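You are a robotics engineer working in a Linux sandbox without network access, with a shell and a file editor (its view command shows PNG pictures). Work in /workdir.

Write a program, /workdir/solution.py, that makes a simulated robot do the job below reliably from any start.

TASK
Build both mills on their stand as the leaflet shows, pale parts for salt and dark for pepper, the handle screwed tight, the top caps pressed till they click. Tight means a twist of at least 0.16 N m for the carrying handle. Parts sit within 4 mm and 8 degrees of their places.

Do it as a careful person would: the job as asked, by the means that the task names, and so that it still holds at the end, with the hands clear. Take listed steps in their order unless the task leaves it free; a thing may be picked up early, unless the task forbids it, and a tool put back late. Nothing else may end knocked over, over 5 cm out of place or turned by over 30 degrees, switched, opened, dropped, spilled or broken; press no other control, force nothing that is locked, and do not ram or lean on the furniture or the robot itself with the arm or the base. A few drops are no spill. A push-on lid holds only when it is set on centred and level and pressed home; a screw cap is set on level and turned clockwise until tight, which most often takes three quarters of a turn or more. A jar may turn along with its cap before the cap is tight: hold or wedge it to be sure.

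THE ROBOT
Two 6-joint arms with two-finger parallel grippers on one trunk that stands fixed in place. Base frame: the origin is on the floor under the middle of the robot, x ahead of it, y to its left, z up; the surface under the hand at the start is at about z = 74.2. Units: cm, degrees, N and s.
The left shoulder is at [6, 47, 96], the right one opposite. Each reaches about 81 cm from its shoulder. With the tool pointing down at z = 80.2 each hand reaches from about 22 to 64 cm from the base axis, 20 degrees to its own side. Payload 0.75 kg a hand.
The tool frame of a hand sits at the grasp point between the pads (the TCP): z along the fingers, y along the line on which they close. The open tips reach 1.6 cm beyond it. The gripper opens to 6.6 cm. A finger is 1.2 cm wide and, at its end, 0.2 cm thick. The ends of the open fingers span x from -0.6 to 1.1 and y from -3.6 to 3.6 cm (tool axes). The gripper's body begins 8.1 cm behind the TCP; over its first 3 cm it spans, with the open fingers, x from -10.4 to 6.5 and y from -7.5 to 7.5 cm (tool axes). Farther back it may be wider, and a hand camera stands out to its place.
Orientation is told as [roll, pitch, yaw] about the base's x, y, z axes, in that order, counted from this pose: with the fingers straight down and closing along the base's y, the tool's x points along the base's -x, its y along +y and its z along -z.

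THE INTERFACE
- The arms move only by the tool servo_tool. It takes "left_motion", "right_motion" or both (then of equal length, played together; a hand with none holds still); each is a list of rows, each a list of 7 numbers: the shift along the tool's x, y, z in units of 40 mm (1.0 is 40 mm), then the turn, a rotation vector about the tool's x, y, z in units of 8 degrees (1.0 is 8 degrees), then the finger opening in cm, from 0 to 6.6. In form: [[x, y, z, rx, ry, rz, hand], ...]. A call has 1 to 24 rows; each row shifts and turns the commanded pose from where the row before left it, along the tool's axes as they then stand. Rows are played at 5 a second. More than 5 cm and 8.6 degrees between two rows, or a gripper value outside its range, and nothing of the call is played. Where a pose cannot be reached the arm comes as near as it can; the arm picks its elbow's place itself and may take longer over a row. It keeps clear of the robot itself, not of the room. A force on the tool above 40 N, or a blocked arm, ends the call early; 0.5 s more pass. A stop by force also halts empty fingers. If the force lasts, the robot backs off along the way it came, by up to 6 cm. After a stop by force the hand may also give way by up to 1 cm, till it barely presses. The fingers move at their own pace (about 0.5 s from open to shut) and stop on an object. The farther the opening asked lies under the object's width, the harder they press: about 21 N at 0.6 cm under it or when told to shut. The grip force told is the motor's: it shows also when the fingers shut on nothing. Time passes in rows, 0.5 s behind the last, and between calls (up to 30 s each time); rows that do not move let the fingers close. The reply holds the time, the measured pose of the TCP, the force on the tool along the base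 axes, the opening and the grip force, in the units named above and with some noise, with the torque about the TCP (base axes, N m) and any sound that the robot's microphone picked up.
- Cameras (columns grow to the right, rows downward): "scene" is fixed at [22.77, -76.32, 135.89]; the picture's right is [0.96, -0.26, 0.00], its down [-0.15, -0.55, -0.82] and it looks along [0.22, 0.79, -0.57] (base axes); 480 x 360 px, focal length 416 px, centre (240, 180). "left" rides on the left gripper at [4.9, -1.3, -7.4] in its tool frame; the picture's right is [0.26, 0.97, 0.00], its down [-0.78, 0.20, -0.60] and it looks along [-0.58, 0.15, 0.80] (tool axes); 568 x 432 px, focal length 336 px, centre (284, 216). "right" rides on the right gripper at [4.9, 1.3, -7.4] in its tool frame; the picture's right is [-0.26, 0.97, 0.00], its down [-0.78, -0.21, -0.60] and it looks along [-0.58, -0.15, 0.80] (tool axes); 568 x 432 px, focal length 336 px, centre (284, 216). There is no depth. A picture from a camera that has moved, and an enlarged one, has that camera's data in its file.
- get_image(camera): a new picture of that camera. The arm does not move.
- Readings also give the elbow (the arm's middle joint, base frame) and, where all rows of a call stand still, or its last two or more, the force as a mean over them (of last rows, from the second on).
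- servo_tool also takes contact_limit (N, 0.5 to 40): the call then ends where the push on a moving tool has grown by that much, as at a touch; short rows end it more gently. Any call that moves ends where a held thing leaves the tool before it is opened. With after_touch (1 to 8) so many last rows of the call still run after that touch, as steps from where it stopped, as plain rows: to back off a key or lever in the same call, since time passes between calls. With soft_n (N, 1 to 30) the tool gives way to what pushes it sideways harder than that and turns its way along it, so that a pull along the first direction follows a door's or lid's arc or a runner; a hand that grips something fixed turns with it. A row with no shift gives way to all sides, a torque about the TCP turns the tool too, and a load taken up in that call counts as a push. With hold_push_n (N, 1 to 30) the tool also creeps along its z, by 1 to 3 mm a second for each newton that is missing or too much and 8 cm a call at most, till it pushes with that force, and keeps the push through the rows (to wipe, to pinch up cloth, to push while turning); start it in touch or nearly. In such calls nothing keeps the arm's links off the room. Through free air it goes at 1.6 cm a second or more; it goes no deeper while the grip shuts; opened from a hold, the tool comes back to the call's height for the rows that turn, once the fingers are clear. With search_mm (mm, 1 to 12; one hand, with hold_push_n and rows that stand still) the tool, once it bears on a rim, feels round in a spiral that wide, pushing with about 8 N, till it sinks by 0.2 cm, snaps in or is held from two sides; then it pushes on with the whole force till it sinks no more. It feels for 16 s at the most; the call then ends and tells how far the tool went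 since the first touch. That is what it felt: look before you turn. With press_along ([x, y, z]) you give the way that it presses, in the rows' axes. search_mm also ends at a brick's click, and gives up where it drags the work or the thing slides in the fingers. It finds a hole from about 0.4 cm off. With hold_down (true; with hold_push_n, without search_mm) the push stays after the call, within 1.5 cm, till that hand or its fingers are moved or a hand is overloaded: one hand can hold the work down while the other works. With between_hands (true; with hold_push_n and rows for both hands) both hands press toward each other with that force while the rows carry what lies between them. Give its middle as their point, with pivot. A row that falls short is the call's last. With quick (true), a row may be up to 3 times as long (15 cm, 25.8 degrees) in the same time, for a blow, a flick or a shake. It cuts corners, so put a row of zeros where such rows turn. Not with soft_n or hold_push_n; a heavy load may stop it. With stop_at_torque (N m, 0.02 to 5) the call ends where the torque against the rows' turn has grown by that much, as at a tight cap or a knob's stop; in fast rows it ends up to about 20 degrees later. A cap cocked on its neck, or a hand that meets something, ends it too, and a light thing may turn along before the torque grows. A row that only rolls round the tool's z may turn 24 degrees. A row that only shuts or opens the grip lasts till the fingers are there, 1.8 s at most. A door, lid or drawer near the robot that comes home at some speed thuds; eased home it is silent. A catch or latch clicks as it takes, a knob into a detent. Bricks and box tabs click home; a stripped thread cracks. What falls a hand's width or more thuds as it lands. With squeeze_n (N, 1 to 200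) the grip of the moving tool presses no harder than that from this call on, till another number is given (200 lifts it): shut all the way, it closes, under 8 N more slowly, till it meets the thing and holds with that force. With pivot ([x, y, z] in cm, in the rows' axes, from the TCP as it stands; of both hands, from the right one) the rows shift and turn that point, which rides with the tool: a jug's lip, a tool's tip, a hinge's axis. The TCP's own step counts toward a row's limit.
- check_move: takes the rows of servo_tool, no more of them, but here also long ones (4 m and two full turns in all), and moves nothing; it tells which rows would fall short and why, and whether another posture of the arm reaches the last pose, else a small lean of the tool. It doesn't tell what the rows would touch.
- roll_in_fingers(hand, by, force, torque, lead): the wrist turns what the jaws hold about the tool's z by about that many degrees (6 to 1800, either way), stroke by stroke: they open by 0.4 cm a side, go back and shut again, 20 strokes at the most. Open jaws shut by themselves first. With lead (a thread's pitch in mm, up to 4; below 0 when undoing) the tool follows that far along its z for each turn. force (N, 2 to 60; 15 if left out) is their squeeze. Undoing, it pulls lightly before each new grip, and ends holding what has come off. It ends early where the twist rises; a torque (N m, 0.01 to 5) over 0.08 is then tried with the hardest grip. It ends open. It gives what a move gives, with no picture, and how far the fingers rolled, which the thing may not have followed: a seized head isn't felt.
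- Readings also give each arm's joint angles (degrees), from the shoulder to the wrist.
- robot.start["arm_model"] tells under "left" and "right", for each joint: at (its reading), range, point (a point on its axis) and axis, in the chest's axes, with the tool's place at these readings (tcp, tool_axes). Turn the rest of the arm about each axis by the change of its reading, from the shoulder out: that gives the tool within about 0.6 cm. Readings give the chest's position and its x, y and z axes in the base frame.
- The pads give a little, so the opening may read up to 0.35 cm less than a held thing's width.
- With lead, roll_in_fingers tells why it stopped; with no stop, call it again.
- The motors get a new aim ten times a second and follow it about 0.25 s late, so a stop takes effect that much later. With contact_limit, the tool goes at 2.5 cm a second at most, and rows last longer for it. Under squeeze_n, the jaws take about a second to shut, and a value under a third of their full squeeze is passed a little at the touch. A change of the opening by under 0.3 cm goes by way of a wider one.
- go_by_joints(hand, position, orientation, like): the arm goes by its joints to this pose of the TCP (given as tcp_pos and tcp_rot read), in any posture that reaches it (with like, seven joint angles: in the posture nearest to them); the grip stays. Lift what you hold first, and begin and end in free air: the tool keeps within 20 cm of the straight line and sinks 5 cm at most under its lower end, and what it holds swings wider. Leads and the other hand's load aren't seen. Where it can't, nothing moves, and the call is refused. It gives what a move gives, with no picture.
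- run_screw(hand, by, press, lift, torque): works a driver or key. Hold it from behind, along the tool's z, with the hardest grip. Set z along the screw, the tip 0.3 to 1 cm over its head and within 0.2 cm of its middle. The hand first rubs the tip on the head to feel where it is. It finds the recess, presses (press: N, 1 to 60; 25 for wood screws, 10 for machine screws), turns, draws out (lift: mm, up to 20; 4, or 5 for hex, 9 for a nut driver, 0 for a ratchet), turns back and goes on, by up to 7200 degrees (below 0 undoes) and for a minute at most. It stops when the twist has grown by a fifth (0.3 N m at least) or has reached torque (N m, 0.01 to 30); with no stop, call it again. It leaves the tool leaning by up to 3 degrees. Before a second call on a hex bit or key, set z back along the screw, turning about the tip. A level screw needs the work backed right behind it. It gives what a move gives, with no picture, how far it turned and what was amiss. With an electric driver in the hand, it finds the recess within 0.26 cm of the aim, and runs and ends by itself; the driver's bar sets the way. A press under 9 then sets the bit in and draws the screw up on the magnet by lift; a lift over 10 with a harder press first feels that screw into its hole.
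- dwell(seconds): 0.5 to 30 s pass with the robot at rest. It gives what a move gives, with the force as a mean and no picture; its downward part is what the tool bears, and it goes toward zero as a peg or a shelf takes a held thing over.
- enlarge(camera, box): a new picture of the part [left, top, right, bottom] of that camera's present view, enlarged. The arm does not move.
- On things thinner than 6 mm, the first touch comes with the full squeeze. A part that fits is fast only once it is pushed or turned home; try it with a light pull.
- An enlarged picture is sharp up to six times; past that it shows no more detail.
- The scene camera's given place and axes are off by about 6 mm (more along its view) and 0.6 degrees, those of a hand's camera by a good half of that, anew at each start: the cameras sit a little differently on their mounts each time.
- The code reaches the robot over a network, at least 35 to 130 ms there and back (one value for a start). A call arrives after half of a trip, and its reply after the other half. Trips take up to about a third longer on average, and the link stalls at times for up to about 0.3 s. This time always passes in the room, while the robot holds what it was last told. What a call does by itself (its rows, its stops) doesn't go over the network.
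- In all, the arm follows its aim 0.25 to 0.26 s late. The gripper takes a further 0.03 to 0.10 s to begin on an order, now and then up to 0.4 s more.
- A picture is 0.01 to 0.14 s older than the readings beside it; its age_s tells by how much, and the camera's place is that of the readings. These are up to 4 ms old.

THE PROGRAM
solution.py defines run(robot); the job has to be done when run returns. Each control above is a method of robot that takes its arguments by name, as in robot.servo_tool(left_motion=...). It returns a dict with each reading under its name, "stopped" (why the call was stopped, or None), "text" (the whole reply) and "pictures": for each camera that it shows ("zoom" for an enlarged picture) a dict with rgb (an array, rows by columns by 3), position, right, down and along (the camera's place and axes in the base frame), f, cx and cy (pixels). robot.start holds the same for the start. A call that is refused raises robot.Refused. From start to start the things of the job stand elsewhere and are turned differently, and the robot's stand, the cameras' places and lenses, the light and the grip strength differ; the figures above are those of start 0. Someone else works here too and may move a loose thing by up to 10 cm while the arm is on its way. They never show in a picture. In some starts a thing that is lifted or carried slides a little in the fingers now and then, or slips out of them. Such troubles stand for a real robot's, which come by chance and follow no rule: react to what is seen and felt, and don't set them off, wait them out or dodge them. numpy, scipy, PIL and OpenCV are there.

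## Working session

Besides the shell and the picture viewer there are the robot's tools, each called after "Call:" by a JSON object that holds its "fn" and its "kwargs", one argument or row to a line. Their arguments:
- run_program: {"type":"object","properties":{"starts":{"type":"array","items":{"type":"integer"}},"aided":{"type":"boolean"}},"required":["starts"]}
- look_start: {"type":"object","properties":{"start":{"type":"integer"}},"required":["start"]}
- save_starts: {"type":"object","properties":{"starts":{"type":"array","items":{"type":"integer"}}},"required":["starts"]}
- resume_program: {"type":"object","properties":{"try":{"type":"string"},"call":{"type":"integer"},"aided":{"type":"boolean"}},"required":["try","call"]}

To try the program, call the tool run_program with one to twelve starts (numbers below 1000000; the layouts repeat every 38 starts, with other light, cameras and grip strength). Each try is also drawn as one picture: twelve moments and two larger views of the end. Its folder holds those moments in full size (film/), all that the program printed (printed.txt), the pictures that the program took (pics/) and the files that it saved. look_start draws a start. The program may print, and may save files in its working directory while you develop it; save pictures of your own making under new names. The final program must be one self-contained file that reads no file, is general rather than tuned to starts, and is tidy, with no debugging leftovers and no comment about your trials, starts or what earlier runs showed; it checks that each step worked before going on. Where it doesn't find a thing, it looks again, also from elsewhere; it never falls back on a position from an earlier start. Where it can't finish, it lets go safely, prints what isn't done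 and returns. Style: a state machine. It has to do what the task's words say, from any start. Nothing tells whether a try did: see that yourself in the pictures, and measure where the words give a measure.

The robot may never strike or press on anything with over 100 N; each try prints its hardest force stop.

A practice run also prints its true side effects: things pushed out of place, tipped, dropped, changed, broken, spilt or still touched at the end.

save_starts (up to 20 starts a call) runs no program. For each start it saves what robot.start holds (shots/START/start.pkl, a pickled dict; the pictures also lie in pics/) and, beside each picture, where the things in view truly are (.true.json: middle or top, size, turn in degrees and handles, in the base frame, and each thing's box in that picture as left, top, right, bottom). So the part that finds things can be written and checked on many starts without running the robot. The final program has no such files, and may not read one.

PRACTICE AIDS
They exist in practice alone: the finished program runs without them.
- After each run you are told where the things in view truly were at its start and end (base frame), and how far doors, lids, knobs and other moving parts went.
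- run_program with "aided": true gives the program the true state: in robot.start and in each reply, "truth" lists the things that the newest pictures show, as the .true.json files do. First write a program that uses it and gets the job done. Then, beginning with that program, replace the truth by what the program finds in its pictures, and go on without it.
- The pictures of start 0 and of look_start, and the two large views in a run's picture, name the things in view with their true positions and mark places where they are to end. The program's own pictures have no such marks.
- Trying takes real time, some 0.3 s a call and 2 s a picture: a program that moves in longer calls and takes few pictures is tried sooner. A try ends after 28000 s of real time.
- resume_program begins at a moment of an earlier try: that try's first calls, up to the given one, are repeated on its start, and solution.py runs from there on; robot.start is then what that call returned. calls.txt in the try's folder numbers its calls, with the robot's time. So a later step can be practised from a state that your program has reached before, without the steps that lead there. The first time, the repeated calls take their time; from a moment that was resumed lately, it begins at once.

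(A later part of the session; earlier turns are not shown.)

```bash
cd /workdir && cat src/c_vision.py
```

```text
# --------------------------------------------------------------------------------------
# Fitting shapes and cameras to the edges in pictures
# --------------------------------------------------------------------------------------

class Frame:
    """A pose that is known relative to a parent frame."""

    def __init__(self, local=Pose(), parent=None):
        self.local, self.parent = local, parent

    @property
    def pose(self):
        return self.parent.pose @ self.local if self.parent else self.local

    def lineage(self):
        return [self] + (self.parent.lineage() if self.parent else [])

    def twists(self):
        """How each of the six numbers of `local` moves space: shift at the origin, and spin."""
        axes = (self.parent.pose.R if self.parent else np.eye(3)).T
        return np.block([[axes, 0 * axes], [np.cross(self.pose.p, axes), axes]]).T


class Thing(Frame):
    def __init__(self, kind, local, parent=None):
        super().__init__(local, parent)
        self.kind, self.shape, self.mill = kind, SHAPES[kind], None

    @property
    def middle(self):
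        return self.pose.out(UP * self.shape.height / 2)

    @property
    def top(self):
        return self.pose.out(UP * self.shape.height)


class Picture:
    """An image and the frame of its camera; `blind` marks where the robot is in the way."""

    def __init__(self, data, camera):
        self.rgb, self.f = np.asarray(data["rgb"], np.uint8), float(data["f"])
        self.centre = np.array([data["cx"], data["cy"]]) - 0.5
        self.camera, self.pose = camera, camera.pose
        self.size = np.array(self.rgb.shape[1::-1])
        self.blind = np.zeros(self.rgb.shape[:2], np.uint8)
        self.tone = cv2.GaussianBlur(np.log(self.rgb.astype(np.float32) + 30), (0, 0), 0.8)
        self.ridges = {}

    def cover(self, corners, margin):
        """Mark the image of a convex body as blind."""
        q = self.pose.into(corners + margin * np.sign(corners - corners.mean(0)))
        near, far = q[q[:, 2] <= 0.5], q[q[:, 2] > 0.5]
        if len(far):
            share = (far[:, None, 2:] - 0.5) / (far[:, None, 2:] - near[:, 2:])
            q = np.vstack([far, (far[:, None] + share * (near - far[:, None])).reshape(-1, 3)])
            uv = np.clip(self.centre + self.f * q[:, :2] / q[:, 2:], -30000, 30000)
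            cv2.fillConvexPoly(self.blind, cv2.convexHull(np.round(uv).astype(np.int32)), 1)

    def project(self, points):
        q = self.pose.into(points)
        return self.centre + self.f * q[..., :2] / np.maximum(q[..., 2:], 0.1), q[..., 2]

    def ray(self, pixels):
        q = (np.asarray(pixels, float) - self.centre) / self.f
        return unit(np.concatenate([q, np.ones(q.shape[:-1] + (1,))], -1) @ self.pose.R.T)

    def shows(self, points, margin=3):
        uv, depth = self.project(points)
        inside = (depth > 1) & (uv > margin).all(-1) & (uv < self.size - 1 - margin).all(-1)
        ij = np.clip(np.round(uv), 0, self.size - 1).astype(int)
        return inside & (self.blind[ij[..., 1], ij[..., 0]] == 0)

    def sample(self, image, uv):
        uv = np.asarray(uv, np.float32)
        return cv2.remap(image, uv[..., 0], uv[..., 1], cv2.INTER_LINEAR, borderMode=cv2.BORDER_REPLICATE)

    def ridge_maps(self, blur):
        """For eight directions, how much more edge there is at each pixel than round about."""
        if blur not in self.ridges:
            gx, gy = (cv2.Sobel(self.tone, cv2.CV_32F, *order, scale=1 / 8) for order in ((1, 0), (0, 1)))
            xx, xy, yy = (gx * gx).mean(2), (gx * gy).mean(2), (gy * gy).mean(2)
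            strength, angle = np.sqrt(xx + yy), 0.5 * np.arctan2(2 * xy, xx - yy)
            grid = np.dstack(np.meshgrid(np.arange(self.size[0]), np.arange(self.size[1])))
            across = np.dstack([np.cos(angle), np.sin(angle)])
            crest = np.maximum(self.sample(strength, grid + across), self.sample(strength, grid - across)) <= strength
            strength = crest * (self.blind == 0) * strength ** 2 / (strength ** 2 + EDGE ** 2)
            maps = []
            for k in range(8):
                lines = (strength * np.cos(angle - k * np.pi / 8) ** 16).astype(np.float32)
                near = np.minimum(cv2.GaussianBlur(lines, (0, 0), blur) * 2.5 * blur, 1)
                maps.append(near - cv2.blur(near, (int(6 * blur) * 2 + 1,) * 2))
            self.ridges[blur] = np.array(maps)
        return self.ridges[blur]


EDGE = 0.016


class Outline:
    """The edges of one thing that a picture should show."""

    def __init__(self, picture, thing, others=(), spacing=5.0):
        self.picture, self.thing = picture, thing
        eye, pose = picture.pose.p, thing.pose
        step = max(spacing * norm(thing.middle - eye) / picture.f, 0.06)
        local, tangents = thing.shape.edges(pose.into(eye), step)
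        points = pose.out(local)
        seen = picture.shows(points)
        for other in [thing] + [other for other in others if other is not thing]:
            if seen.any() and in_line(eye, thing, other):
                place = other.pose
                seen[seen] = ~other.shape.hides(place.into(points[seen]), place.into(eye))
        self.points, tangents = points[seen], unit(tangents[seen]) @ pose.R.T
        self.uv, self.depth = picture.project(self.points)
        self.slack = np.hypot(0.6, 0.015 * picture.f / self.depth)
        self.along = unit(picture.project(self.points + 0.01 * tangents)[0] - self.uv)
        self.across = self.along[:, ::-1] * [1, -1]

    def __len__(self):
        return len(self.points)

    def peaks(self, reach):
        """Offsets (pixels) and weights of the picture's edges across each point."""
        t = np.arange(-reach - 2, reach + 3)
        line = self.uv[:, None] + t[None, :, None] * self.across[:, None]
        tone = sum(self.picture.sample(self.picture.tone, line + k * self.along[:, None]) for k in (-1.5, 0, 1.5)) / 3
        slope = np.sqrt(((tone[:, 2:] - tone[:, :-2]) ** 2).mean(2)) / 2
        left, mid, right = slope[:, :-2], slope[:, 1:-1], slope[:, 2:]
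        weight = np.where((mid > left) & (mid >= right), mid ** 2 / (mid ** 2 + EDGE ** 2), 0)
        weight *= self.picture.sample(self.picture.blind, line[:, 2:-2]) == 0
        offset = t[2:-2] + np.clip(0.5 * (right - left) / np.maximum(2 * mid - left - right, 1e-9), -0.5, 0.5)
        return offset, weight * (0.5 + 0.5 * mid / (mid.max(1, keepdims=True) + 1e-9))

    def pull(self):
        """How far each point goes across its edge (pixels) per cm that it moves."""
        pose = self.picture.pose
        q = pose.into(self.points)
        slope = np.c_[self.across, -(self.across * q[:, :2]).sum(1) / q[:, 2]] * self.picture.f / q[:, 2:]
        return slope @ pose.R.T

    def support(self):
        """The share of the points that lie on an edge of the picture."""
        if not len(self):
            return 0.0
        offset, weight = self.peaks(4)
        return float((weight * np.exp(-0.5 * (offset / (1.6 * self.slack[:, None])) ** 2)).max(1).mean())


def in_line(eye, thing, other):
    a, b = thing.middle - eye, other.middle - eye
    size_a, size_b = (np.hypot(t.shape.radius, t.shape.height / 2) for t in (thing, other))
    if norm(a) < size_a or norm(b) < size_b:
        return True
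    return unit(a) @ unit(b) > np.cos(np.arcsin(size_a / norm(a)) + np.arcsin(size_b / norm(b)))


def shift_scores(picture, uv, across, reach, blur, weights=None):
    """The edge evidence for the points when all are shifted alike, by up to `reach` pixels."""
    maps = picture.ridge_maps(blur)
    bins = np.round(np.arctan2(across[:, 1], across[:, 0]) * 8 / np.pi).astype(int) % 8
    weights = np.ones(len(uv)) if weights is None else weights
    scores = np.zeros((2 * reach + 1, 2 * reach + 1), np.float32)
    width, height = picture.size
    for (u, v), k, w in zip(np.round(uv).astype(int).tolist(), bins, weights):
        u0, u1, v0, v1 = max(u - reach, 0), min(u + reach + 1, width), max(v - reach, 0), min(v + reach + 1, height)
        if u0 < u1 and v0 < v1:
            scores[v0 - v + reach:v1 - v + reach, u0 - u + reach:u1 - u + reach] += w * maps[k, v0:v1, u0:u1]
    return scores / max(weights.sum(), 1e-9)


def deviations(xy, z, tilt, yaw):
    """A covariance from standard deviations in cm and degrees."""
    return np.diag(np.r_[xy, xy, z, np.radians([tilt, tilt, yaw])] ** 2)


class Belief:
    """One Gaussian over all uncertain frames: joint offsets, cameras and things."""

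    def __init__(self):
        self.span, self.P = {}, np.zeros((0, 0))

    def loosen(self, frame, covariance, keep=1.0):
        """Add doubt about a frame; with keep=0, forget what was known of it."""
        if frame not in self.span:
            self.span[frame] = slice(len(self.P), len(self.P) + 6)
            self.P = np.pad(self.P, (0, 6))
        span = self.span[frame]
        self.P[span] *= keep
        self.P[:, span] *= keep
        self.P[span, span] += covariance

    def saved(self):
        return {frame: frame.local for frame in self.span}, self.P.copy()

    def restore(self, saved):
        for frame, local in saved[0].items():
            frame.local = local
        self.P[:len(saved[1]), :len(saved[1])] = saved[1]

    def links(self, frame, other):
        """The state's columns that move `frame` relative to `other`, and their twists."""
        mine, theirs = frame.lineage(), other.lineage() if other else []
        chain = [(f, 1) for f in mine if f not in theirs] + [(f, -1) for f in theirs if f not in mine]
        chain = [(f, sign) for f, sign in chain if f in self.span]
        columns = np.array([i for f, _ in chain for i in range(self.span[f].start, self.span[f].stop)], int)
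        return columns, np.hstack([np.zeros((6, 0))] + [sign * f.twists() for f, sign in chain])

    def spread(self, frame, other, point):
        """The covariance of a point of `frame`, as seen from `other`."""
        columns, twists = self.links(frame, other)
        moves = twists[:3] + np.cross(twists[3:].T, point).T
        return moves @ self.P[np.ix_(columns, columns)] @ moves.T

    def blur(self, outline, frame, other):
        """By how many pixels an outline may be off through the doubt between two frames."""
        spread = self.spread(frame, other, outline.points.mean(0))
        axes = outline.picture.pose.R[:, :2]
        return np.sqrt(np.linalg.eigvalsh(axes.T @ spread @ axes)[-1] + 1e-9) * outline.picture.f / outline.depth.mean()

    def fit(self, pictures, things, others=()):
        """Update the belief so that the things' outlines lie on the pictures' edges."""
        start, gone = self.saved()[0], np.zeros(len(self.P))
        for stage in (self.seek_together, self.seek_singly, 3.0, 1.7, 1.0):
            views = []
            for picture in pictures:
                picture.pose = picture.camera.pose
                outlines = (Outline(picture, thing, list(things) + list(others)) for thing in things)
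                views.append([outline for outline in outlines if len(outline) > 5])
            outlines = sum(views, [])
            if not outlines:
                return
            if callable(stage):
                shifts = [shift for view in views if view for shift in stage(view)]
                if not any(shift.any() for shift in shifts):
                    continue
                edges, widths = [(shift[:, None], np.ones((len(shift), 1))) for shift in shifts], [100.0]
            else:
                edges = [o.peaks(int(min(3 * stage * o.slack.max() + 2, 60))) for o in outlines]
                widths = stage * np.geomspace(1.2, 0.7, 5)
            gone, normal = self.solve(outlines, edges, widths, gone)
            for frame, span in self.span.items():
                frame.local = start[frame].moved(gone[span])
        self.P -= self.P @ np.linalg.solve(np.eye(len(gone)) + normal @ self.P, normal @ self.P)
        self.P = (self.P + self.P.T) / 2
        for picture in pictures:
            picture.pose = picture.camera.pose

    def solve(self, outlines, edges, widths, gone):
        """The most likely state, each outline point being drawn softly to the edges near it."""
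        rows = []
        for outline in outlines:
            columns, twists = self.links(outline.thing, outline.picture.camera)
            pull = outline.pull()
            rows.append((columns, np.c_[pull, np.cross(outline.points, pull)] @ twists))
        total = gone
        for width in widths:
            normal, right = np.zeros_like(self.P), np.zeros(len(gone))
            for outline, (offset, weight), (columns, jacobian) in zip(outlines, edges, rows):
                miss = offset - (jacobian @ (total - gone)[columns])[:, None]
                near = weight * np.exp(-0.5 * (miss / (width * 1.5 * outline.slack[:, None])) ** 2)
                found = near.sum(1)
                aim = (near * offset).sum(1) / (found + 1e-12) + jacobian @ gone[columns]
                w = found / (found + 0.25) / (outline.slack ** 2 * np.clip(width, 1, 3) * (1 + len(found) / 25))
                normal[np.ix_(columns, columns)] += jacobian.T @ (jacobian * w[:, None])
                right[columns] += jacobian.T @ (w * aim)
            total = self.P @ np.linalg.solve(np.eye(len(gone)) + normal @ self.P, right)
        return total, normal

    def seek_together(self, outlines):
        """Offsets across the outlines from shifting and rolling those of the standing things alike."""
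        picture = outlines[0].picture
        loose = [o for o in outlines if o.thing.parent not in picture.camera.lineage()] or outlines
        blur = np.median([self.blur(o, o.thing, picture.camera) for o in loose])
        if blur < 2.5:
            return [np.zeros(len(o)) for o in outlines]
        uv, across = np.vstack([o.uv for o in loose]), np.vstack([o.across for o in loose])
        weights = np.concatenate([np.full(len(o), (len(o) + 25) ** -0.5) for o in loose])
        middle, every = uv.mean(0), len(uv) // 500 + 1
        step = 2.5 / norm(uv - middle, axis=1).mean()
        count = int(min(1.5 * blur / picture.f, 0.12) / step)
        tries = []
        for roll in np.arange(-count, count + 1) * step:
            spin = turn(UP * roll)[:2, :2]
            rolled = middle + (uv - middle) @ spin
            tries.append((*best_shift(picture, rolled[::every], across[::every], blur, weights[::every]), spin))
        _, shift, spin = max(tries, key=lambda t: t[0])
        return [((middle + (o.uv - middle) @ spin + shift - o.uv) * o.across).sum(1) * (o in loose) for o in outlines]

    def seek_singly(self, outlines):
        """Offsets across the outlines from shifting each doubtful thing by itself."""
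        offsets = []
        for o in outlines:
            blur = min(self.blur(o, o.thing, other) for other in (o.thing.parent, o.picture.camera))
            offsets.append(o.across @ (best_shift(o.picture, o.uv, o.across, blur)[1] if blur > 2.5 else np.zeros(2)))
        return offsets


def best_shift(picture, uv, across, blur, weights=None):
    """The score and the size of the shift that puts points on edges, if `blur` pixels are to be expected."""
    reach = int(min(3 * blur + 2, 110))
    steps = np.arange(-reach, reach + 1)
    scores = shift_scores(picture, uv, across, reach, 2.0, weights) - 0.008 * (steps[:, None] ** 2 + steps ** 2) / blur ** 2
    v, u = np.unravel_index(scores.argmax(), scores.shape)
    return scores[v, u], steps[[u, v]].astype(float)
```

```bash
cd /workdir && cat src/d_kin.py src/e_arm.py
```

```text
# --------------------------------------------------------------------------------------
# The arm's kinematics
# --------------------------------------------------------------------------------------

DOWNWARD = np.diag([-1.0, 1.0, -1.0])


def turn_y(angle):
    c, s = np.cos(angle), np.sin(angle)
    return np.array([[c, 0, s], [0, 1, 0], [-s, 0, c]])


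def leaning(heading, lean):
    """Tool axes with the jaws level and the fingers pointing `lean` degrees up from down, towards `heading`."""
    return turn_z(heading) @ turn_y(-np.radians(lean)) @ DOWNWARD


class Kinematics:
    """Waist, shoulder, elbow and a ball wrist; angles in radians, signed alike for both arms."""

    def __init__(self, model, chest):
        points, self.sign = np.array(model["point"]), np.sign(model["axis"][0][2])
        self.shoulder = points[1] + chest
        self.upper, self.fore = norm(points[3] - points[1]), norm(points[5] - points[3])
        self.hand = norm(model["tcp"] - points[5])
        self.crank = np.arccos((points[3] - points[1])[2] / self.upper) - np.radians(model["at"][1])
        self.low, self.high = np.sort([self.angles(r) for r in np.array(model["range"]).T], axis=0)

    def angles(self, reading):
        return np.radians(np.delete(reading, 2)) * [self.sign, 1, 1, self.sign, 1, self.sign]

    def chain(self, q):
        """The tool's pose, and a point and the axis of each joint."""
        waist = turn(UP * q[0])
        elbow = self.shoulder + self.upper * waist @ turn_y(q[1] + self.crank)[:, 2]
        fore = waist @ turn_y(q[1] + q[2]) @ turn(UP * q[3])
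        wrist = elbow + self.fore * fore[:, 2]
        R = fore @ turn_y(q[4]) @ turn(UP * q[5])
        points = np.array([self.shoulder, self.shoulder, elbow, wrist, wrist, wrist])
        axes = np.array([UP, waist[:, 1], waist[:, 1], fore[:, 2], fore[:, 1], R[:, 2]])
        return Pose(wrist + self.hand * R[:, 2], R), points, axes

    def pose(self, q):
        return self.chain(q)[0]

    def jacobian(self, q):
        tool, points, axes = self.chain(q)
        return np.c_[np.cross(axes, tool.p - points), axes].T

    def slack(self, pose):
        """How much farther the wrist could reach, in cm."""
        return self.upper + self.fore - norm(pose.p - self.hand * pose.axis - self.shoulder)

    def solve(self, pose):
        """The joint angles for a pose, with the wrist bent the usual way; None if out of reach."""
        to_wrist = pose.p - self.hand * pose.axis - self.shoulder
        far = norm(to_wrist)
        if not 12 < far < self.upper + self.fore:
            return None
        bend = np.arccos((far ** 2 - self.upper ** 2 - self.fore ** 2) / (2 * self.upper * self.fore))
        rise = np.arccos(to_wrist[2] / far) - np.arcsin(self.fore * np.sin(bend) / far)
        q = np.array([np.arctan2(to_wrist[1], to_wrist[0]), rise - self.crank, bend + self.crank, 0, 0, 0])
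        W = (turn(UP * q[0]) @ turn_y(q[1] + q[2])).T @ pose.R
        q[3:] = np.arctan2(W[1, 2], W[0, 2]), np.arccos(np.clip(W[2, 2], -1, 1)), np.arctan2(W[2, 1], -W[2, 0])
        return q


# --------------------------------------------------------------------------------------
# The robot: its shape, its soft joints and its cameras
# --------------------------------------------------------------------------------------

OPEN = 6.6


def frustum(front, back):
    """Corners of a body between two rectangles (z, x from, x to, y from, y to) in tool axes."""
    return np.array([(x, y, z) for z, x0, x1, y0, y1 in (front, back) for x in (x0, x1) for y in (y0, y1)])


def filled(corners, largest):
    """Spheres (x, y, z, radius) that fill such a body."""
    spheres, length, depth = [], corners[0, 2] - corners[4, 2], 0.0
    while depth < length:
        low, high = (corners[i] + (corners[i + 4] - corners[i]) * depth / length for i in (0, 3))
        radius = np.clip((high - low)[:2].min() / 2, 0.15, largest)
        inset = np.clip(depth, 0.8 * radius, length - 0.8 * radius)
        xs, ys = (np.linspace(a + 0.8 * radius, b - 0.8 * radius, max(int(np.ceil((b - a) / (1.7 * radius) - 0.2)), 1))
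                  for a, b in zip(low[:2], high[:2]))
        spheres += [(x, y, corners[0, 2] - inset, radius) for x in xs for y in ys]
        depth = inset + max(1.4 * radius, 0.4) if inset < length - 0.8 * radius else length
    return np.array(spheres)


FINGER = [frustum((1.6, -0.15, 1.0, 0.0, 0.22), (-4.6, -2.4, 2.4, 0.1, 2.8)),
          frustum((-4.6, -2.9, 2.9, -0.1, 3.3), (-7.0, -3.0, 3.0, -0.1, 3.8))]
BODY = [frustum((-7.0, -3.7, 3.3, -7.8, 7.8), (-10.7, -4.2, 3.3, -7.8, 7.8)),
        frustum((-9.4, -11.5, -6.3, -2.9, 2.9), (-13.8, -11.5, -6.3, -2.9, 2.9)),
        frustum((-10.7, -6.3, -3.0, -1.6, 1.6), (-13.5, -6.3, -3.0, -1.6, 1.6)),
        frustum((-10.7, -3.3, 3.3, -3.3, 3.3), (-23.0, -3.3, 3.3, -3.3, 3.3))]
FINGER_SPHERES = np.vstack([filled(FINGER[0], 0.8), filled(FINGER[1], 1.2)])
BODY_SPHERES = np.vstack([filled(piece, size) for piece, size in zip(BODY, (1.3, 1.4, 1.4, 3.9))])
LINK_RADIUS, LENS_RADIUS = 4.0, 1.5

FRICTION = np.radians([0.12, 0.85, 0.42, 0.05, 0.25, 0.05])
OFFSET_DOUBT = np.diag(np.radians([1.0, 1.0, 1.2, 3.0, 3.0, 3.0]) ** 2)
DRIFT_DOUBT = deviations(0.08, 0.08, 0.2, 0.2)
MOUNT_DOUBT = deviations(0.27, 0.38, 0.35, 0.35)


class Offsets:
    def __init__(self, angles):
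        self.angles = angles

    def moved(self, step):
        return Offsets(self.angles + step)


class Joints(Frame):
    """The tool's pose from the joint readings q and their unknown offsets."""

    def __init__(self, kinematics, q):
        super().__init__(Offsets(np.zeros(6)))
        self.kinematics, self.q = kinematics, q

    @property
    def pose(self):
        return self.kinematics.pose(self.q + self.local.angles)

    def twists(self):
        _, points, axes = self.kinematics.chain(self.q + self.local.angles)
        return np.c_[np.cross(points, axes), axes].T


def camera_pose(data):
    u, _, v = np.linalg.svd(np.c_[data["right"], data["down"], data["along"]])
    return Pose(data["position"], u @ v)


class Arm:
    """One arm. Postures are true joint angles; `aim` is what its motors were last told."""

    def __init__(self, side, start, belief):
        self.side, self.belief, self.sign = side, belief, 1 if side == "left" else -1
        self.kinematics = Kinematics(start["arm_model"][side], np.array(start["chest position"]))
        self.joints = Joints(self.kinematics, self.kinematics.angles(start[side + "_joint angles"]))
        self.tool = Frame(parent=self.joints)
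        self.opening, self.held = OPEN, None
        belief.loosen(self.joints, OFFSET_DOUBT)
        belief.loosen(self.tool, DRIFT_DOUBT)
        self.read(start)
        self.aim = self.joints.q.copy()
        self.camera = Frame(self.tool.pose.inv() @ camera_pose(start["pictures"][side]), self.tool)
        belief.loosen(self.camera, MOUNT_DOUBT)

    def read(self, reply):
        q = self.kinematics.angles(reply[self.side + "_joint angles"])
        q += np.linalg.pinv(self.kinematics.jacobian(q)[:3]) @ (reply[self.side + "_tcp_pos"] - self.kinematics.pose(q).p)
        keep = np.exp(-max(norm(q - self.joints.q) - 0.005, 0) / 0.8)
        self.tool.local = Pose().towards(self.tool.local, keep)
        self.belief.loosen(self.tool, DRIFT_DOUBT * (1 - keep ** 2), keep)
        self.joints.q, self.width = q, reply[self.side + "_width"]

    @property
    def posture(self):
        return self.joints.q + self.joints.local.angles

    def posture_for(self, pose, least_bend=9.0):
        """The posture that puts the tool at a pose, or None if it is too near a limit or a straight wrist."""
        q = self.kinematics.solve(pose @ self.tool.local.inv())
        if q is None:
            return None
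        read = np.degrees(q - self.joints.local.angles)
        inside = (read > np.degrees(self.kinematics.low) + 8).all() and (read < np.degrees(self.kinematics.high) - 8).all()
        return q if inside and read[4] > least_bend and read[2] > 26 and abs(read[3]) < 150 else None

    def spheres(self, q=None, width=None):
        """The room that the arm takes: finger spheres first."""
        tool, points, _ = self.kinematics.chain(self.posture if q is None else q)
        finger = FINGER_SPHERES + [0, (self.width if width is None else width) / 2, 0, 0]
        lens = np.r_[self.camera.local.p + [0.3, 0, -0.8], LENS_RADIUS]
        hand = np.vstack([finger, finger * [1, -1, 1, 1], lens, BODY_SPHERES])
        hand[:, :3] = (tool @ self.tool.local).out(hand[:, :3])
        links = np.vstack([np.linspace(points[i], points[i + 1], 8)[1:] for i in (1, 2)])
        return np.vstack([hand, np.c_[links, np.full(len(links), LINK_RADIUS)]])

    def load(self, q):
        """The room that the held thing takes."""
        if not self.held:
            return np.zeros((0, 4))
        spheres = self.held.shape.spheres()
        return np.c_[(self.kinematics.pose(q) @ self.tool.local @ self.held.local).out(spheres[:, :3]), spheres[:, 3]]

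    def cover(self, picture):
        """Mark where this arm is in a picture's way."""
        tool, points, _ = self.kinematics.chain(self.posture)
        own = picture.camera is self.camera
        doubt = np.sqrt(np.trace(self.belief.spread(self.tool, picture.camera, tool.p)) / 3)
        pieces = [(piece + [0, self.width / 2, 0]) * [1, side, 1] for piece in FINGER for side in (1, -1)]
        if not own:
            pieces += BODY + [frustum((1.2, -1.2, 1.2, -1.2, 1.2), (-1.2, -1.2, 1.2, -1.2, 1.2)) + self.camera.local.p + [0.3, 0, -0.8]]
            box = frustum((1, -1, 1, -1, 1), (-1, -1, 1, -1, 1)) * LINK_RADIUS * 0.75
            for i in (1, 2):
                picture.cover(np.vstack([points[i] + box, points[i + 1] + box]), 0)
        for piece in pieces:
            picture.cover(self.tool.pose.out(piece), 0.03 + min(doubt, 0.5))

    def sag(self, q):
        """How far the shoulder's aim must lie above its reading to carry the arm."""
        reach = norm((self.kinematics.pose(q).p - self.kinematics.shoulder)[:2])
        return np.radians([0, -0.026 * (reach - 33), 0, 0, 0, 0])

    def rows(self, postures):
        """Rows that lead through the postures, each joint aimed past its friction."""
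        last, rows = self.joints.q, []
        lag = self.aim - last - self.sag(last)
        command = self.kinematics.pose(self.aim)
        self.sliding = np.zeros(6)
        for q in np.array(postures) - self.joints.local.angles:
            way, urge = np.sign(q - last), np.minimum(np.abs(q - last) / np.radians(0.06), 1)
            lag = lag + urge * (way * np.clip(way * lag, FRICTION, FRICTION + np.radians(0.8)) - lag)
            self.sliding = np.where(urge == 1, way, self.sliding)
            self.aim, last = q + self.sag(q) + lag, q
            target = self.kinematics.pose(self.aim)
            count = int(max(norm(target.p - command.p) / 4.6, np.degrees(norm(target.minus(command)[3:])) / 8)) + 1
            for k in range(count):
                step = command.towards(target, 1 / (count - k))
                rows.append([*(command.into(step.p) / 4).tolist(), *(np.degrees(rotvec(command.R.T @ step.R)) / 8).tolist(), self.opening])
                command = step
        return rows

    def anchor(self, before):
        """A joint that has just slid trails its aim by its friction: keep the reckoned aim in step with that."""
        q = self.joints.q
        slid = (q - before) * self.sliding > np.radians(0.2)
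        self.aim = self.aim + 0.7 * slid * (q + self.sag(q) + self.sliding * FRICTION - self.aim)


def eased(start, end, pace, arm):
    """Postures from one to another, about `pace` cm apart at the tool."""
    a, b = arm.kinematics.pose(start), arm.kinematics.pose(end)
    size = max(norm(b.p - a.p), np.degrees(norm(b.minus(a)[3:])) / 2.2, np.degrees(np.abs(end - start).max()) / 4)
    count = int(size / pace) + 1
    share = np.linspace(0, 1, count + 1 + (count > 2))[1:, None]
    return list(start + (end - start) * (share + (3 * share ** 2 - 2 * share ** 3 - share) * 0.4))


class Rig:
    """The robot as a whole, and what is believed about it."""

    def __init__(self, robot):
        self.robot, self.belief = robot, Belief()
        self.arms = [Arm(side, robot.start, self.belief) for side in ("left", "right")]
        self.scene = Frame(camera_pose(robot.start["pictures"]["scene"]))
        self.belief.loosen(self.scene, deviations(0.7, 0.7, 0.6, 0.6))
        self.cameras = {self.scene: "scene", **{arm.camera: arm.side for arm in self.arms}}
        self.reply = robot.start

    def other(self, arm):
        return self.arms[arm is self.arms[0]]

    def note(self, reply):
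        self.reply = reply
        for arm in self.arms:
            arm.read(reply)
        return reply

    def rest(self):
        return self.note(self.robot.dwell(seconds=0.5))

    def play(self, arm, postures, **options):
        """Move an arm through postures; tells whether it got through without a stop."""
        before, rows = arm.joints.q, arm.rows(postures)
        for chunk in np.array_split(rows, (len(rows) + 23) // 24):
            if self.note(self.robot.servo_tool(**{arm.side + "_motion": chunk.tolist()}, **options))["stopped"]:
                arm.aim = arm.joints.q + arm.sag(arm.joints.q)
                return False
        arm.anchor(before)
        return True

    def grip(self, arm, opening, **options):
        arm.opening = float(opening)
        self.note(self.robot.servo_tool(**{arm.side + "_motion": [[0.0] * 6 + [arm.opening]] * 3}, **options))

    def settle(self, arm, goal, point=np.zeros(3), across=0.06, height=0.15, tries=8):
        """Nudge the tool till a point of it lies within these distances of where `goal` puts it."""
        for attempt in range(tries + 1):
            tool = arm.tool.pose
            miss = np.r_[goal.out(point) - tool.out(point), goal.minus(tool)[3:]]
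            done = norm(miss[:2]) < across and abs(miss[2]) < height and np.degrees(norm(miss[3:5])) < 1.0
            if done or attempt == tries:
                return done
            twists = arm.joints.twists()
            moves = np.vstack([twists[:3] + np.cross(twists[3:].T, tool.out(point)).T, twists[3:]])
            care = 1 / np.r_[across, across, height, np.radians([1.0, 1.0, 3.0])]
            reluctance = np.diag(1 / np.radians([2.0, 0.7, 1.2, 6.0, 3.0, 6.0]))
            step = np.linalg.lstsq(np.vstack([moves * care[:, None], reluctance]), np.r_[miss * care, np.zeros(6)], rcond=None)[0]
            self.play(arm, [arm.posture + step])

    def look(self, camera, focus=None, size=0.0):
        """A new picture; with a focus, enlarged to show about `size` cm to each side of that point."""
        name = self.cameras[camera]
        whole = self.robot.start["pictures"][name]
        frame = np.array(np.shape(whole["rgb"])[1::-1])
        half = frame / 2
        if focus is not None:
            q = camera.pose.into(focus)
            half = half * np.clip(size * whole["f"] / q[2] / half[1], 1 / 6, 1)
        if half[0] > 0.45 * frame[0]:
            data = self.robot.get_image(camera=name)["pictures"][name]
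        else:
            middle = np.clip(np.array([whole["cx"], whole["cy"]]) + whole["f"] * q[:2] / q[2], half, frame - half)
            data = self.robot.enlarge(camera=name, box=np.r_[middle - half, middle + half].tolist())["pictures"]["zoom"]
        picture = Picture(data, camera)
        for arm in self.arms:
            arm.cover(picture)
        return picture
```

```bash
cd /workdir && cat src/f_plan.py src/h_job.py
```

```text
# --------------------------------------------------------------------------------------
# Planning grips and ways
# --------------------------------------------------------------------------------------

FINGERTIP = np.array([1.0, 0.0, 1.6])
FINGERS = 2 * len(FINGER_SPHERES)


class Trouble(Exception):
    """A step did not go as it should."""


def gaps(spheres, things):
    """How far each sphere stays from the things and the table."""
    flat = spheres.reshape(-1, 4)
    distance = flat[:, 2] - TABLE
    for thing in things:
        pose = thing.pose
        near = flat[:, 2] - flat[:, 3] < pose.p[2] + thing.shape.height + thing.shape.radius + 4
        distance[near] = np.minimum(distance[near], thing.shape.distance(pose.into(flat[near, :3])))
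    return (distance - flat[:, 3]).reshape(spheres.shape[:-1])


def arm_gap(spheres, others):
    """The least distance between two sets of spheres."""
    return (cdist(spheres[:, :3], others[:, :3]) - spheres[:, 3:] - others[:, 3]).min()


def bearing(vector):
    return np.degrees(np.arctan2(vector[1], vector[0]))


def lifted(pose, height):
    return pose.moved(UP * height)


def backed(pose, distance):
    return pose.moved(-distance * pose.axis)


def hold(lean, height, depth):
    """The tool in a part's frame: fingertips `height` above its base and `depth` beyond its axis."""
    R = leaning(0, lean)
    return Pose(np.array([depth, 0, height]) - R @ FINGERTIP, R)


def awkwardness(postures, arm):
    """What speaks against working finely in these postures."""
    read = np.degrees(np.array(postures) - arm.joints.local.angles)
    return (np.maximum(20 - read[:, 4].min(), 0) / 8) ** 2 + (np.maximum(45 - read[:, 2].min(), 0) / 12) ** 2 \
        + (np.abs(read[:, 3]).max() / 130) ** 2


def rate(arm, poses, things, touched, width):
    """The cost of taking the tool through poses, where the fingers may come close to `touched`; inf if it cannot."""
    postures = []
    for pose in poses:
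        postures.append(arm.posture_for(pose))
        if postures[-1] is None:
            return np.inf
    spheres = np.array([arm.spheres(q, width) for q in postures])
    body = gaps(spheres[:, FINGERS:], things).min()
    fingers = gaps(spheres[:, :FINGERS], [thing for thing in things if thing not in touched]).min()
    if body < 0.35 or fingers < 0.1:
        return np.inf
    return awkwardness(postures, arm) + 1.5 * max(2.2 - body, 0) ** 2 + 2 * max(0.8 - fingers, 0) ** 2


def best_turn(arm, base, poses_at, things, touched, width, spread=70):
    """The cheapest way to stand round a thing's axis: its cost, and the thing's frame turned that way."""
    ahead = bearing(base.R.T @ (base.p - arm.kinematics.shoulder))
    best = (np.inf, base)
    for change in sorted(range(-spread, spread + 1, 10), key=abs):
        frame, cost = base @ Pose(R=turn_z(ahead + change)), (change / 70) ** 2
        if cost < best[0]:
            best = min(best, (cost + rate(arm, poses_at(frame), things, touched, width), frame), key=lambda pair: pair[0])
    return best


def line(arm, goal, pace=0.8):
    """Postures along the straight way to a pose."""
    start = arm.tool.pose
    count = int(max(norm(goal.p - start.p), np.degrees(norm(goal.minus(start)[3:])) / 3) / pace) + 1
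    postures = [arm.posture_for(start.towards(goal, (k + 1) / count), 3.0) for k in range(count)]
    if any(q is None for q in postures):
        raise Trouble("a straight move is out of reach")
    return postures


def raised(arm, q, height):
    """The posture with the tool lifted to a height, drawn in as far as that takes."""
    pose = arm.kinematics.pose(q)
    if pose.p[2] >= height:
        return q
    inward = unit((arm.kinematics.shoulder - pose.p) * [1, 1, 0])
    for pull in range(0, 16, 2):
        higher = arm.posture_for(lifted(pose, height - pose.p[2]).moved(pull * inward))
        if higher is not None:
            return higher
    return q


def route(arm, goal, things, other, pace=2.6):
    """Postures to the goal on the lowest way that keeps clear; None if there is none."""
    start, best = arm.posture, (-0.9, None)
    width = max(arm.width, arm.opening)
    lowest = min(arm.kinematics.pose(q).p[2] for q in (start, goal))
    for height in np.arange(lowest, TABLE + 48, 3.0):
        stops = [start, raised(arm, start, height), raised(arm, goal, height), goal]
        legs = [(a, b) for a, b in zip(stops, stops[1:]) if a is not b]
        fine = [start] + [q for a, b in legs for q in eased(a, b, 1.5, arm)]
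        spheres = np.array([np.vstack([arm.spheres(q, width), arm.load(q)]) for q in fine])
        clear = np.minimum(gaps(spheres, things).min(1), [arm_gap(s, other) - 2 for s in spheres])
        gone = np.r_[0, np.cumsum(norm(np.diff(spheres[:, 0, :3], axis=0), axis=1))]
        wanted = np.minimum(np.minimum(clear[0] + 0.15 * gone, clear[-1] + 0.15 * (gone[-1] - gone)) - 0.3, 2.0)
        spare = (clear - wanted).min()
        if spare > best[0] and clear.min() > min(clear[0], clear[-1], 0.9) - 0.3:
            best = (spare, [q for a, b in legs for q in eased(a, b, pace, arm) + [b]][:-1])
        if spare >= 0:
            break
    return best[1]


def viewing(arm, focus, heading, slope, distance):
    """The tool's pose that has the hand's camera look down at a point, clear of the fingers."""
    R = leaning(heading - 9 * arm.sign * np.cos(np.radians(slope)), 64 - slope)
    sight = turn_z(heading) @ [np.cos(np.radians(slope)), 0, -np.sin(np.radians(slope))]
    return Pose(focus - distance * sight - R @ arm.camera.local.p, R)


# --------------------------------------------------------------------------------------
# The job
# --------------------------------------------------------------------------------------

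Handling = namedtuple("Handling", "seat heights depth gates")
Gate = namedtuple("Gate", "kind height play")
Step = namedtuple("Step", "kind mill")

# seat: the part's base above the stand's underside; heights, depth: where the fingertips take it;
# gates: the narrow places that its base passes on the way down.
ROD_TIP = SHAPES["spindle"].height
HANDLING = {
    "handle": Handling(STAND_TOP, (13.9,), 0.3, [Gate("stand", 4.0, 0.06)]),
    "foot": Handling(SEAT_FLOOR, (0.75,), 0.1, [Gate("stand", STAND_TOP, 0.06)]),
    "spindle": Handling(1.9, (10.0, 7.0), 0.4, [Gate("foot", 1.3, 0.06)]),
    "spring": Handling(4.3, (0.4,), 0.1, [Gate("spindle", ROD_TIP, 0.1)]),
    "ring": Handling(1.9, (1.5,), 0.1, [Gate("spindle", ROD_TIP, 0.5), Gate("foot", 1.8, 0.06)]),
    "barrel": Handling(3.3, (4.2,), 0.3, [Gate("spindle", ROD_TIP, 0.5), Gate("ring", 2.8, 0.06)]),
    "collar": Handling(9.7, (0.65,), 0.1, [Gate("spindle", ROD_TIP, 0.06), Gate("barrel", 7.0, 0.06)]),
    "head": Handling(11.3, (0.6,), 0.2, [Gate("spindle", ROD_TIP, 0.06)]),
    "cap": Handling(14.5, (0.4,), 0.1, [Gate("spindle", ROD_TIP, 0.06)]),
}
MILLS = {"salt": -SEAT_X, "pepper": SEAT_X, None: 0.0}
STEPS = [Step("handle", None)] + [Step(kind, mill) for kind in list(HANDLING)[1:] for mill in ("salt", "pepper")]


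def standing(kind, xy=0.1):
    """The doubt about a thing that stands on something."""
    return deviations(xy, 0.03, 2.0 if kind == "head" else 0.2, 4 * xy if kind in ("stand", "rack") else 0.01)


class Job:
    def __init__(self, robot):
        self.rig = Rig(robot)
        self.belief, self.arms = self.rig.belief, self.rig.arms
        self.things, self.built, self.todo = [], {}, list(STEPS)

    # ---- helpers ----

    @property
    def step(self):
        return self.todo[0]

    @property
    def loose(self):
        return [thing for thing in self.things if thing.kind in HANDLING and thing not in self.built.values()]

    @property
    def obstacles(self):
        return [thing for thing in self.things if all(thing is not arm.held for arm in self.arms)]

    def below(self, kind):
        return self.stand if kind == "stand" else self.built[Step(kind, self.step.mill)]

    def mill(self):
        return [self.stand] + [thing for step, thing in self.built.items() if step.mill == self.step.mill]

    def axis_point(self, thing, height):
        offset = [MILLS[self.step.mill], SEAT_Y] if thing is self.stand else [0, 0]
        return thing.pose.out([*offset, height])

    def seat(self):
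        return self.axis_point(self.stand, HANDLING[self.step.kind].seat)

    def opening_for(self, part):
        height = HANDLING[part.kind].heights[0] + 0.3
        return min(2 * max(r for r, low, high in part.shape.bulk[:, :3] if low <= height <= high) + 2.2, OPEN)

    def go(self, arm, pose):
        goal = arm.posture_for(pose)
        way = goal is not None and route(arm, goal, self.obstacles, self.rig.other(arm).spheres())
        if not way or not self.rig.play(arm, way):
            raise Trouble(f"the {arm.side} arm has no free way")

    def go_home(self, arm):
        home = Pose([24, 33 * arm.sign, TABLE + 30], leaning(-38 * arm.sign, 15))
        if norm(arm.tool.pose.p - home.p) > 3:
            self.go(arm, home)

    def observe(self, pictures):
        self.belief.fit(pictures, self.things)

    def attach(self, thing, parent, doubt):
        thing.local, thing.parent = parent.pose.inv() @ thing.pose if parent else thing.pose, parent
        self.belief.loosen(thing, doubt, keep=0)

    def watch(self, arm, focus, ignored):
        """Bring an idle hand's camera to where it sees a point across the other hand's view."""
        worker = self.rig.other(arm)
        busy = np.vstack([worker.spheres(), worker.spheres()[:-14] - [0, 0, worker.tool.pose.p[2] - self.seat()[2] - 1, 0]])
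        own_view = bearing(focus - worker.camera.pose.p)
        choices = []
        for change, slope, distance in product(range(-60, 61, 15), (15, 28, 42), (22, 29)):
            heading = bearing(focus - arm.kinematics.shoulder) + change
            pose = viewing(arm, focus, heading, slope, distance)
            q = arm.posture_for(pose)
            if q is None:
                continue
            spheres = arm.spheres(q)
            if gaps(spheres, self.obstacles).min() < 2 or arm_gap(spheres, busy) < 4:
                continue
            sight = np.c_[np.linspace(focus, pose.out(arm.camera.local.p), 16)[2:], np.zeros(14)]
            free = min(gaps(sight, [thing for thing in self.obstacles if thing not in ignored]).min(), arm_gap(sight[1:], worker.spheres()) + 1)
            across = abs(np.sin(np.radians(abs(heading - own_view) - 10)))
            choices.append((3 * across + 0.6 * min(free, 2.5) - 0.03 * distance - abs(slope - 25) / 40 - abs(change) / 120, pose))
        for _, pose in sorted(choices, key=lambda choice: -choice[0])[:4]:
            try:
                return self.go(arm, pose)
            except Trouble:
                continue

    # ---- states ----

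    def choose(self):
        if not self.todo:
            return self.finish
        kind, mill = self.step
        parts = [thing for thing in self.loose if thing.kind == kind and thing.mill in (None, mill)]
        self.part = part = max(parts, key=lambda thing: thing.pose.p[1] * (-1 if mill == "pepper" else 1))
        handling, width, seat = HANDLING[kind], self.opening_for(part), self.seat()
        others = [thing for thing in self.things if thing is not part]
        rise = self.axis_point(self.below(handling.gates[0].kind), handling.gates[0].height)[2] + 1.5 - seat[2]
        best = np.inf
        for arm, height, lean in product(self.arms, handling.heights, range(15, 80, 5)):
            grip = hold(lean, height, handling.depth)
            cost = abs(lean - 35) / 100 + 1.5 * (arm.sign * MILLS[mill] > 0)
            picking, frame = best_turn(arm, Pose(part.pose.p), lambda f: [f @ grip, backed(f @ grip, 3), backed(f @ grip, 6.5),
                                                                       lifted(f @ grip, 3)], self.things, [part], width)
            if cost + picking < best:
                placing, _ = best_turn(arm, Pose(seat), lambda f: self.placing(f @ grip, rise), others, self.mill(), width)
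                if cost + picking + placing < best:
                    best, self.arm, self.grip, self.facing = cost + picking + placing, arm, grip, frame.R
        if best == np.inf:
            raise Trouble(f"no hand can take the {kind}")
        self.rise = rise
        return self.approach

    def placing(self, pose, rise):
        return [pose, lifted(pose, rise / 2), lifted(pose, rise), backed(pose, 4)]

    def grasp_pose(self):
        return Pose(self.part.pose.p, self.facing) @ self.grip

    def approach(self):
        arm, part = self.arm, self.part
        self.go_home(self.rig.other(arm))
        arm.opening = self.opening_for(part)
        self.go(arm, backed(self.grasp_pose(), 6.5))
        self.belief.loosen(part, standing(part.kind, 0.15))
        self.observe([self.rig.look(arm.camera)])
        self.rig.play(arm, line(arm, backed(self.grasp_pose(), 2.5)))
        self.observe([self.rig.look(arm.camera)])
        return self.grasp

    def grasp(self):
        arm, part, goal = self.arm, self.part, self.grasp_pose()
        self.rig.rest()
        self.rig.play(arm, line(arm, goal))
        self.rig.settle(arm, goal, FINGERTIP, across=0.12, height=0.08)
        self.rig.grip(arm, 0)
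        part.local = Pose(part.pose.p, self.facing)
        self.attach(part, arm.tool, np.diag(np.r_[0.15, 0.06, 0.15, np.radians([1.0, 2.0, 1.0])] ** 2))
        part.local.p[1] = 0
        arm.held = part
        self.rig.play(arm, line(arm, lifted(arm.tool.pose, 3)))
        return self.carry

    def upright(self, base):
        """The tool's pose that holds the part upright with its base at a point."""
        return Pose(base, self.facing) @ self.part.local.inv()

    def carry(self):
        arm, part = self.arm, self.part
        grip = part.local.inv()
        _, frame = best_turn(arm, Pose(self.seat()), lambda f: self.placing(f @ grip, self.rise), self.obstacles, self.mill(), self.opening_for(part))
        self.facing, self.gates = frame.R, list(HANDLING[part.kind].gates)
        self.go(arm, self.upright(self.seat() + UP * (self.rise + 0.5)))
        return self.align

    def gate_point(self):
        return self.axis_point(self.below(self.gates[0].kind), self.gates[0].height)

    def align(self):
        arm, part, gate = self.arm, self.part, self.gates[0]
        watcher = self.rig.other(arm)
        if gate.play < 0.3:
            self.lower_to(self.gate_point() + UP * 0.9)
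            self.watch(watcher, self.gate_point() + UP * 0.8, self.mill())
            for thing in self.mill():
                self.belief.loosen(thing, deviations(0.04, 0.01, 0.3 if thing.kind == "spindle" else 0.05, 0.1))
            for _ in range(3):
                before = self.gate_point() - part.pose.p
                self.observe([self.rig.look(arm.camera), self.rig.look(watcher.camera, self.gate_point() + UP * 0.8, 4.5)])
                change = norm(self.gate_point() - part.pose.p - before)
                self.rig.rest()
                self.rig.settle(arm, self.upright(self.gate_point() + UP * 0.45), part.local.p, across=gate.play)
                if change < 0.1:
                    break
        self.gates.pop(0)
        return self.align if self.gates else self.lower

    def lower_to(self, base):
        """Take the held part down to a point, in stages."""
        arm, part = self.arm, self.part
        start = part.pose.p
        count = int(norm(base - start) / 2.5) + 1
        for k in range(count):
            self.rig.play(arm, line(arm, self.upright(start + (base - start) * (k + 1) / count), 0.5))

    def lower(self):
        arm, part = self.arm, self.part
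        gate = HANDLING[part.kind].gates[-1]
        guide = self.below(gate.kind)
        seat = self.axis_point(guide, self.seat()[2] - guide.pose.p[2])
        self.lower_to(part.pose.p - UP * 0.8)
        self.lower_to(seat + UP * 0.08)
        return self.release

    def release(self):
        arm, part = self.arm, self.part
        self.rig.grip(arm, self.opening_for(part))
        arm.held = None
        self.attach(part, self.stand, deviations(0.1, 0.15, 1.0, 0.01))
        self.built[self.step] = part
        self.rig.play(arm, line(arm, backed(arm.tool.pose, 4)))
        return self.inspect

    def inspect(self):
        self.observe([self.rig.look(self.arm.camera), self.rig.look(self.rig.other(self.arm).camera, self.part.middle, 8)])
        self.todo.pop(0)
        return self.choose

    def finish(self):
        for arm in self.arms:
            self.go_home(arm)

    def run(self, state=None):
        state = state or self.survey
        while state:
            state = state()
```

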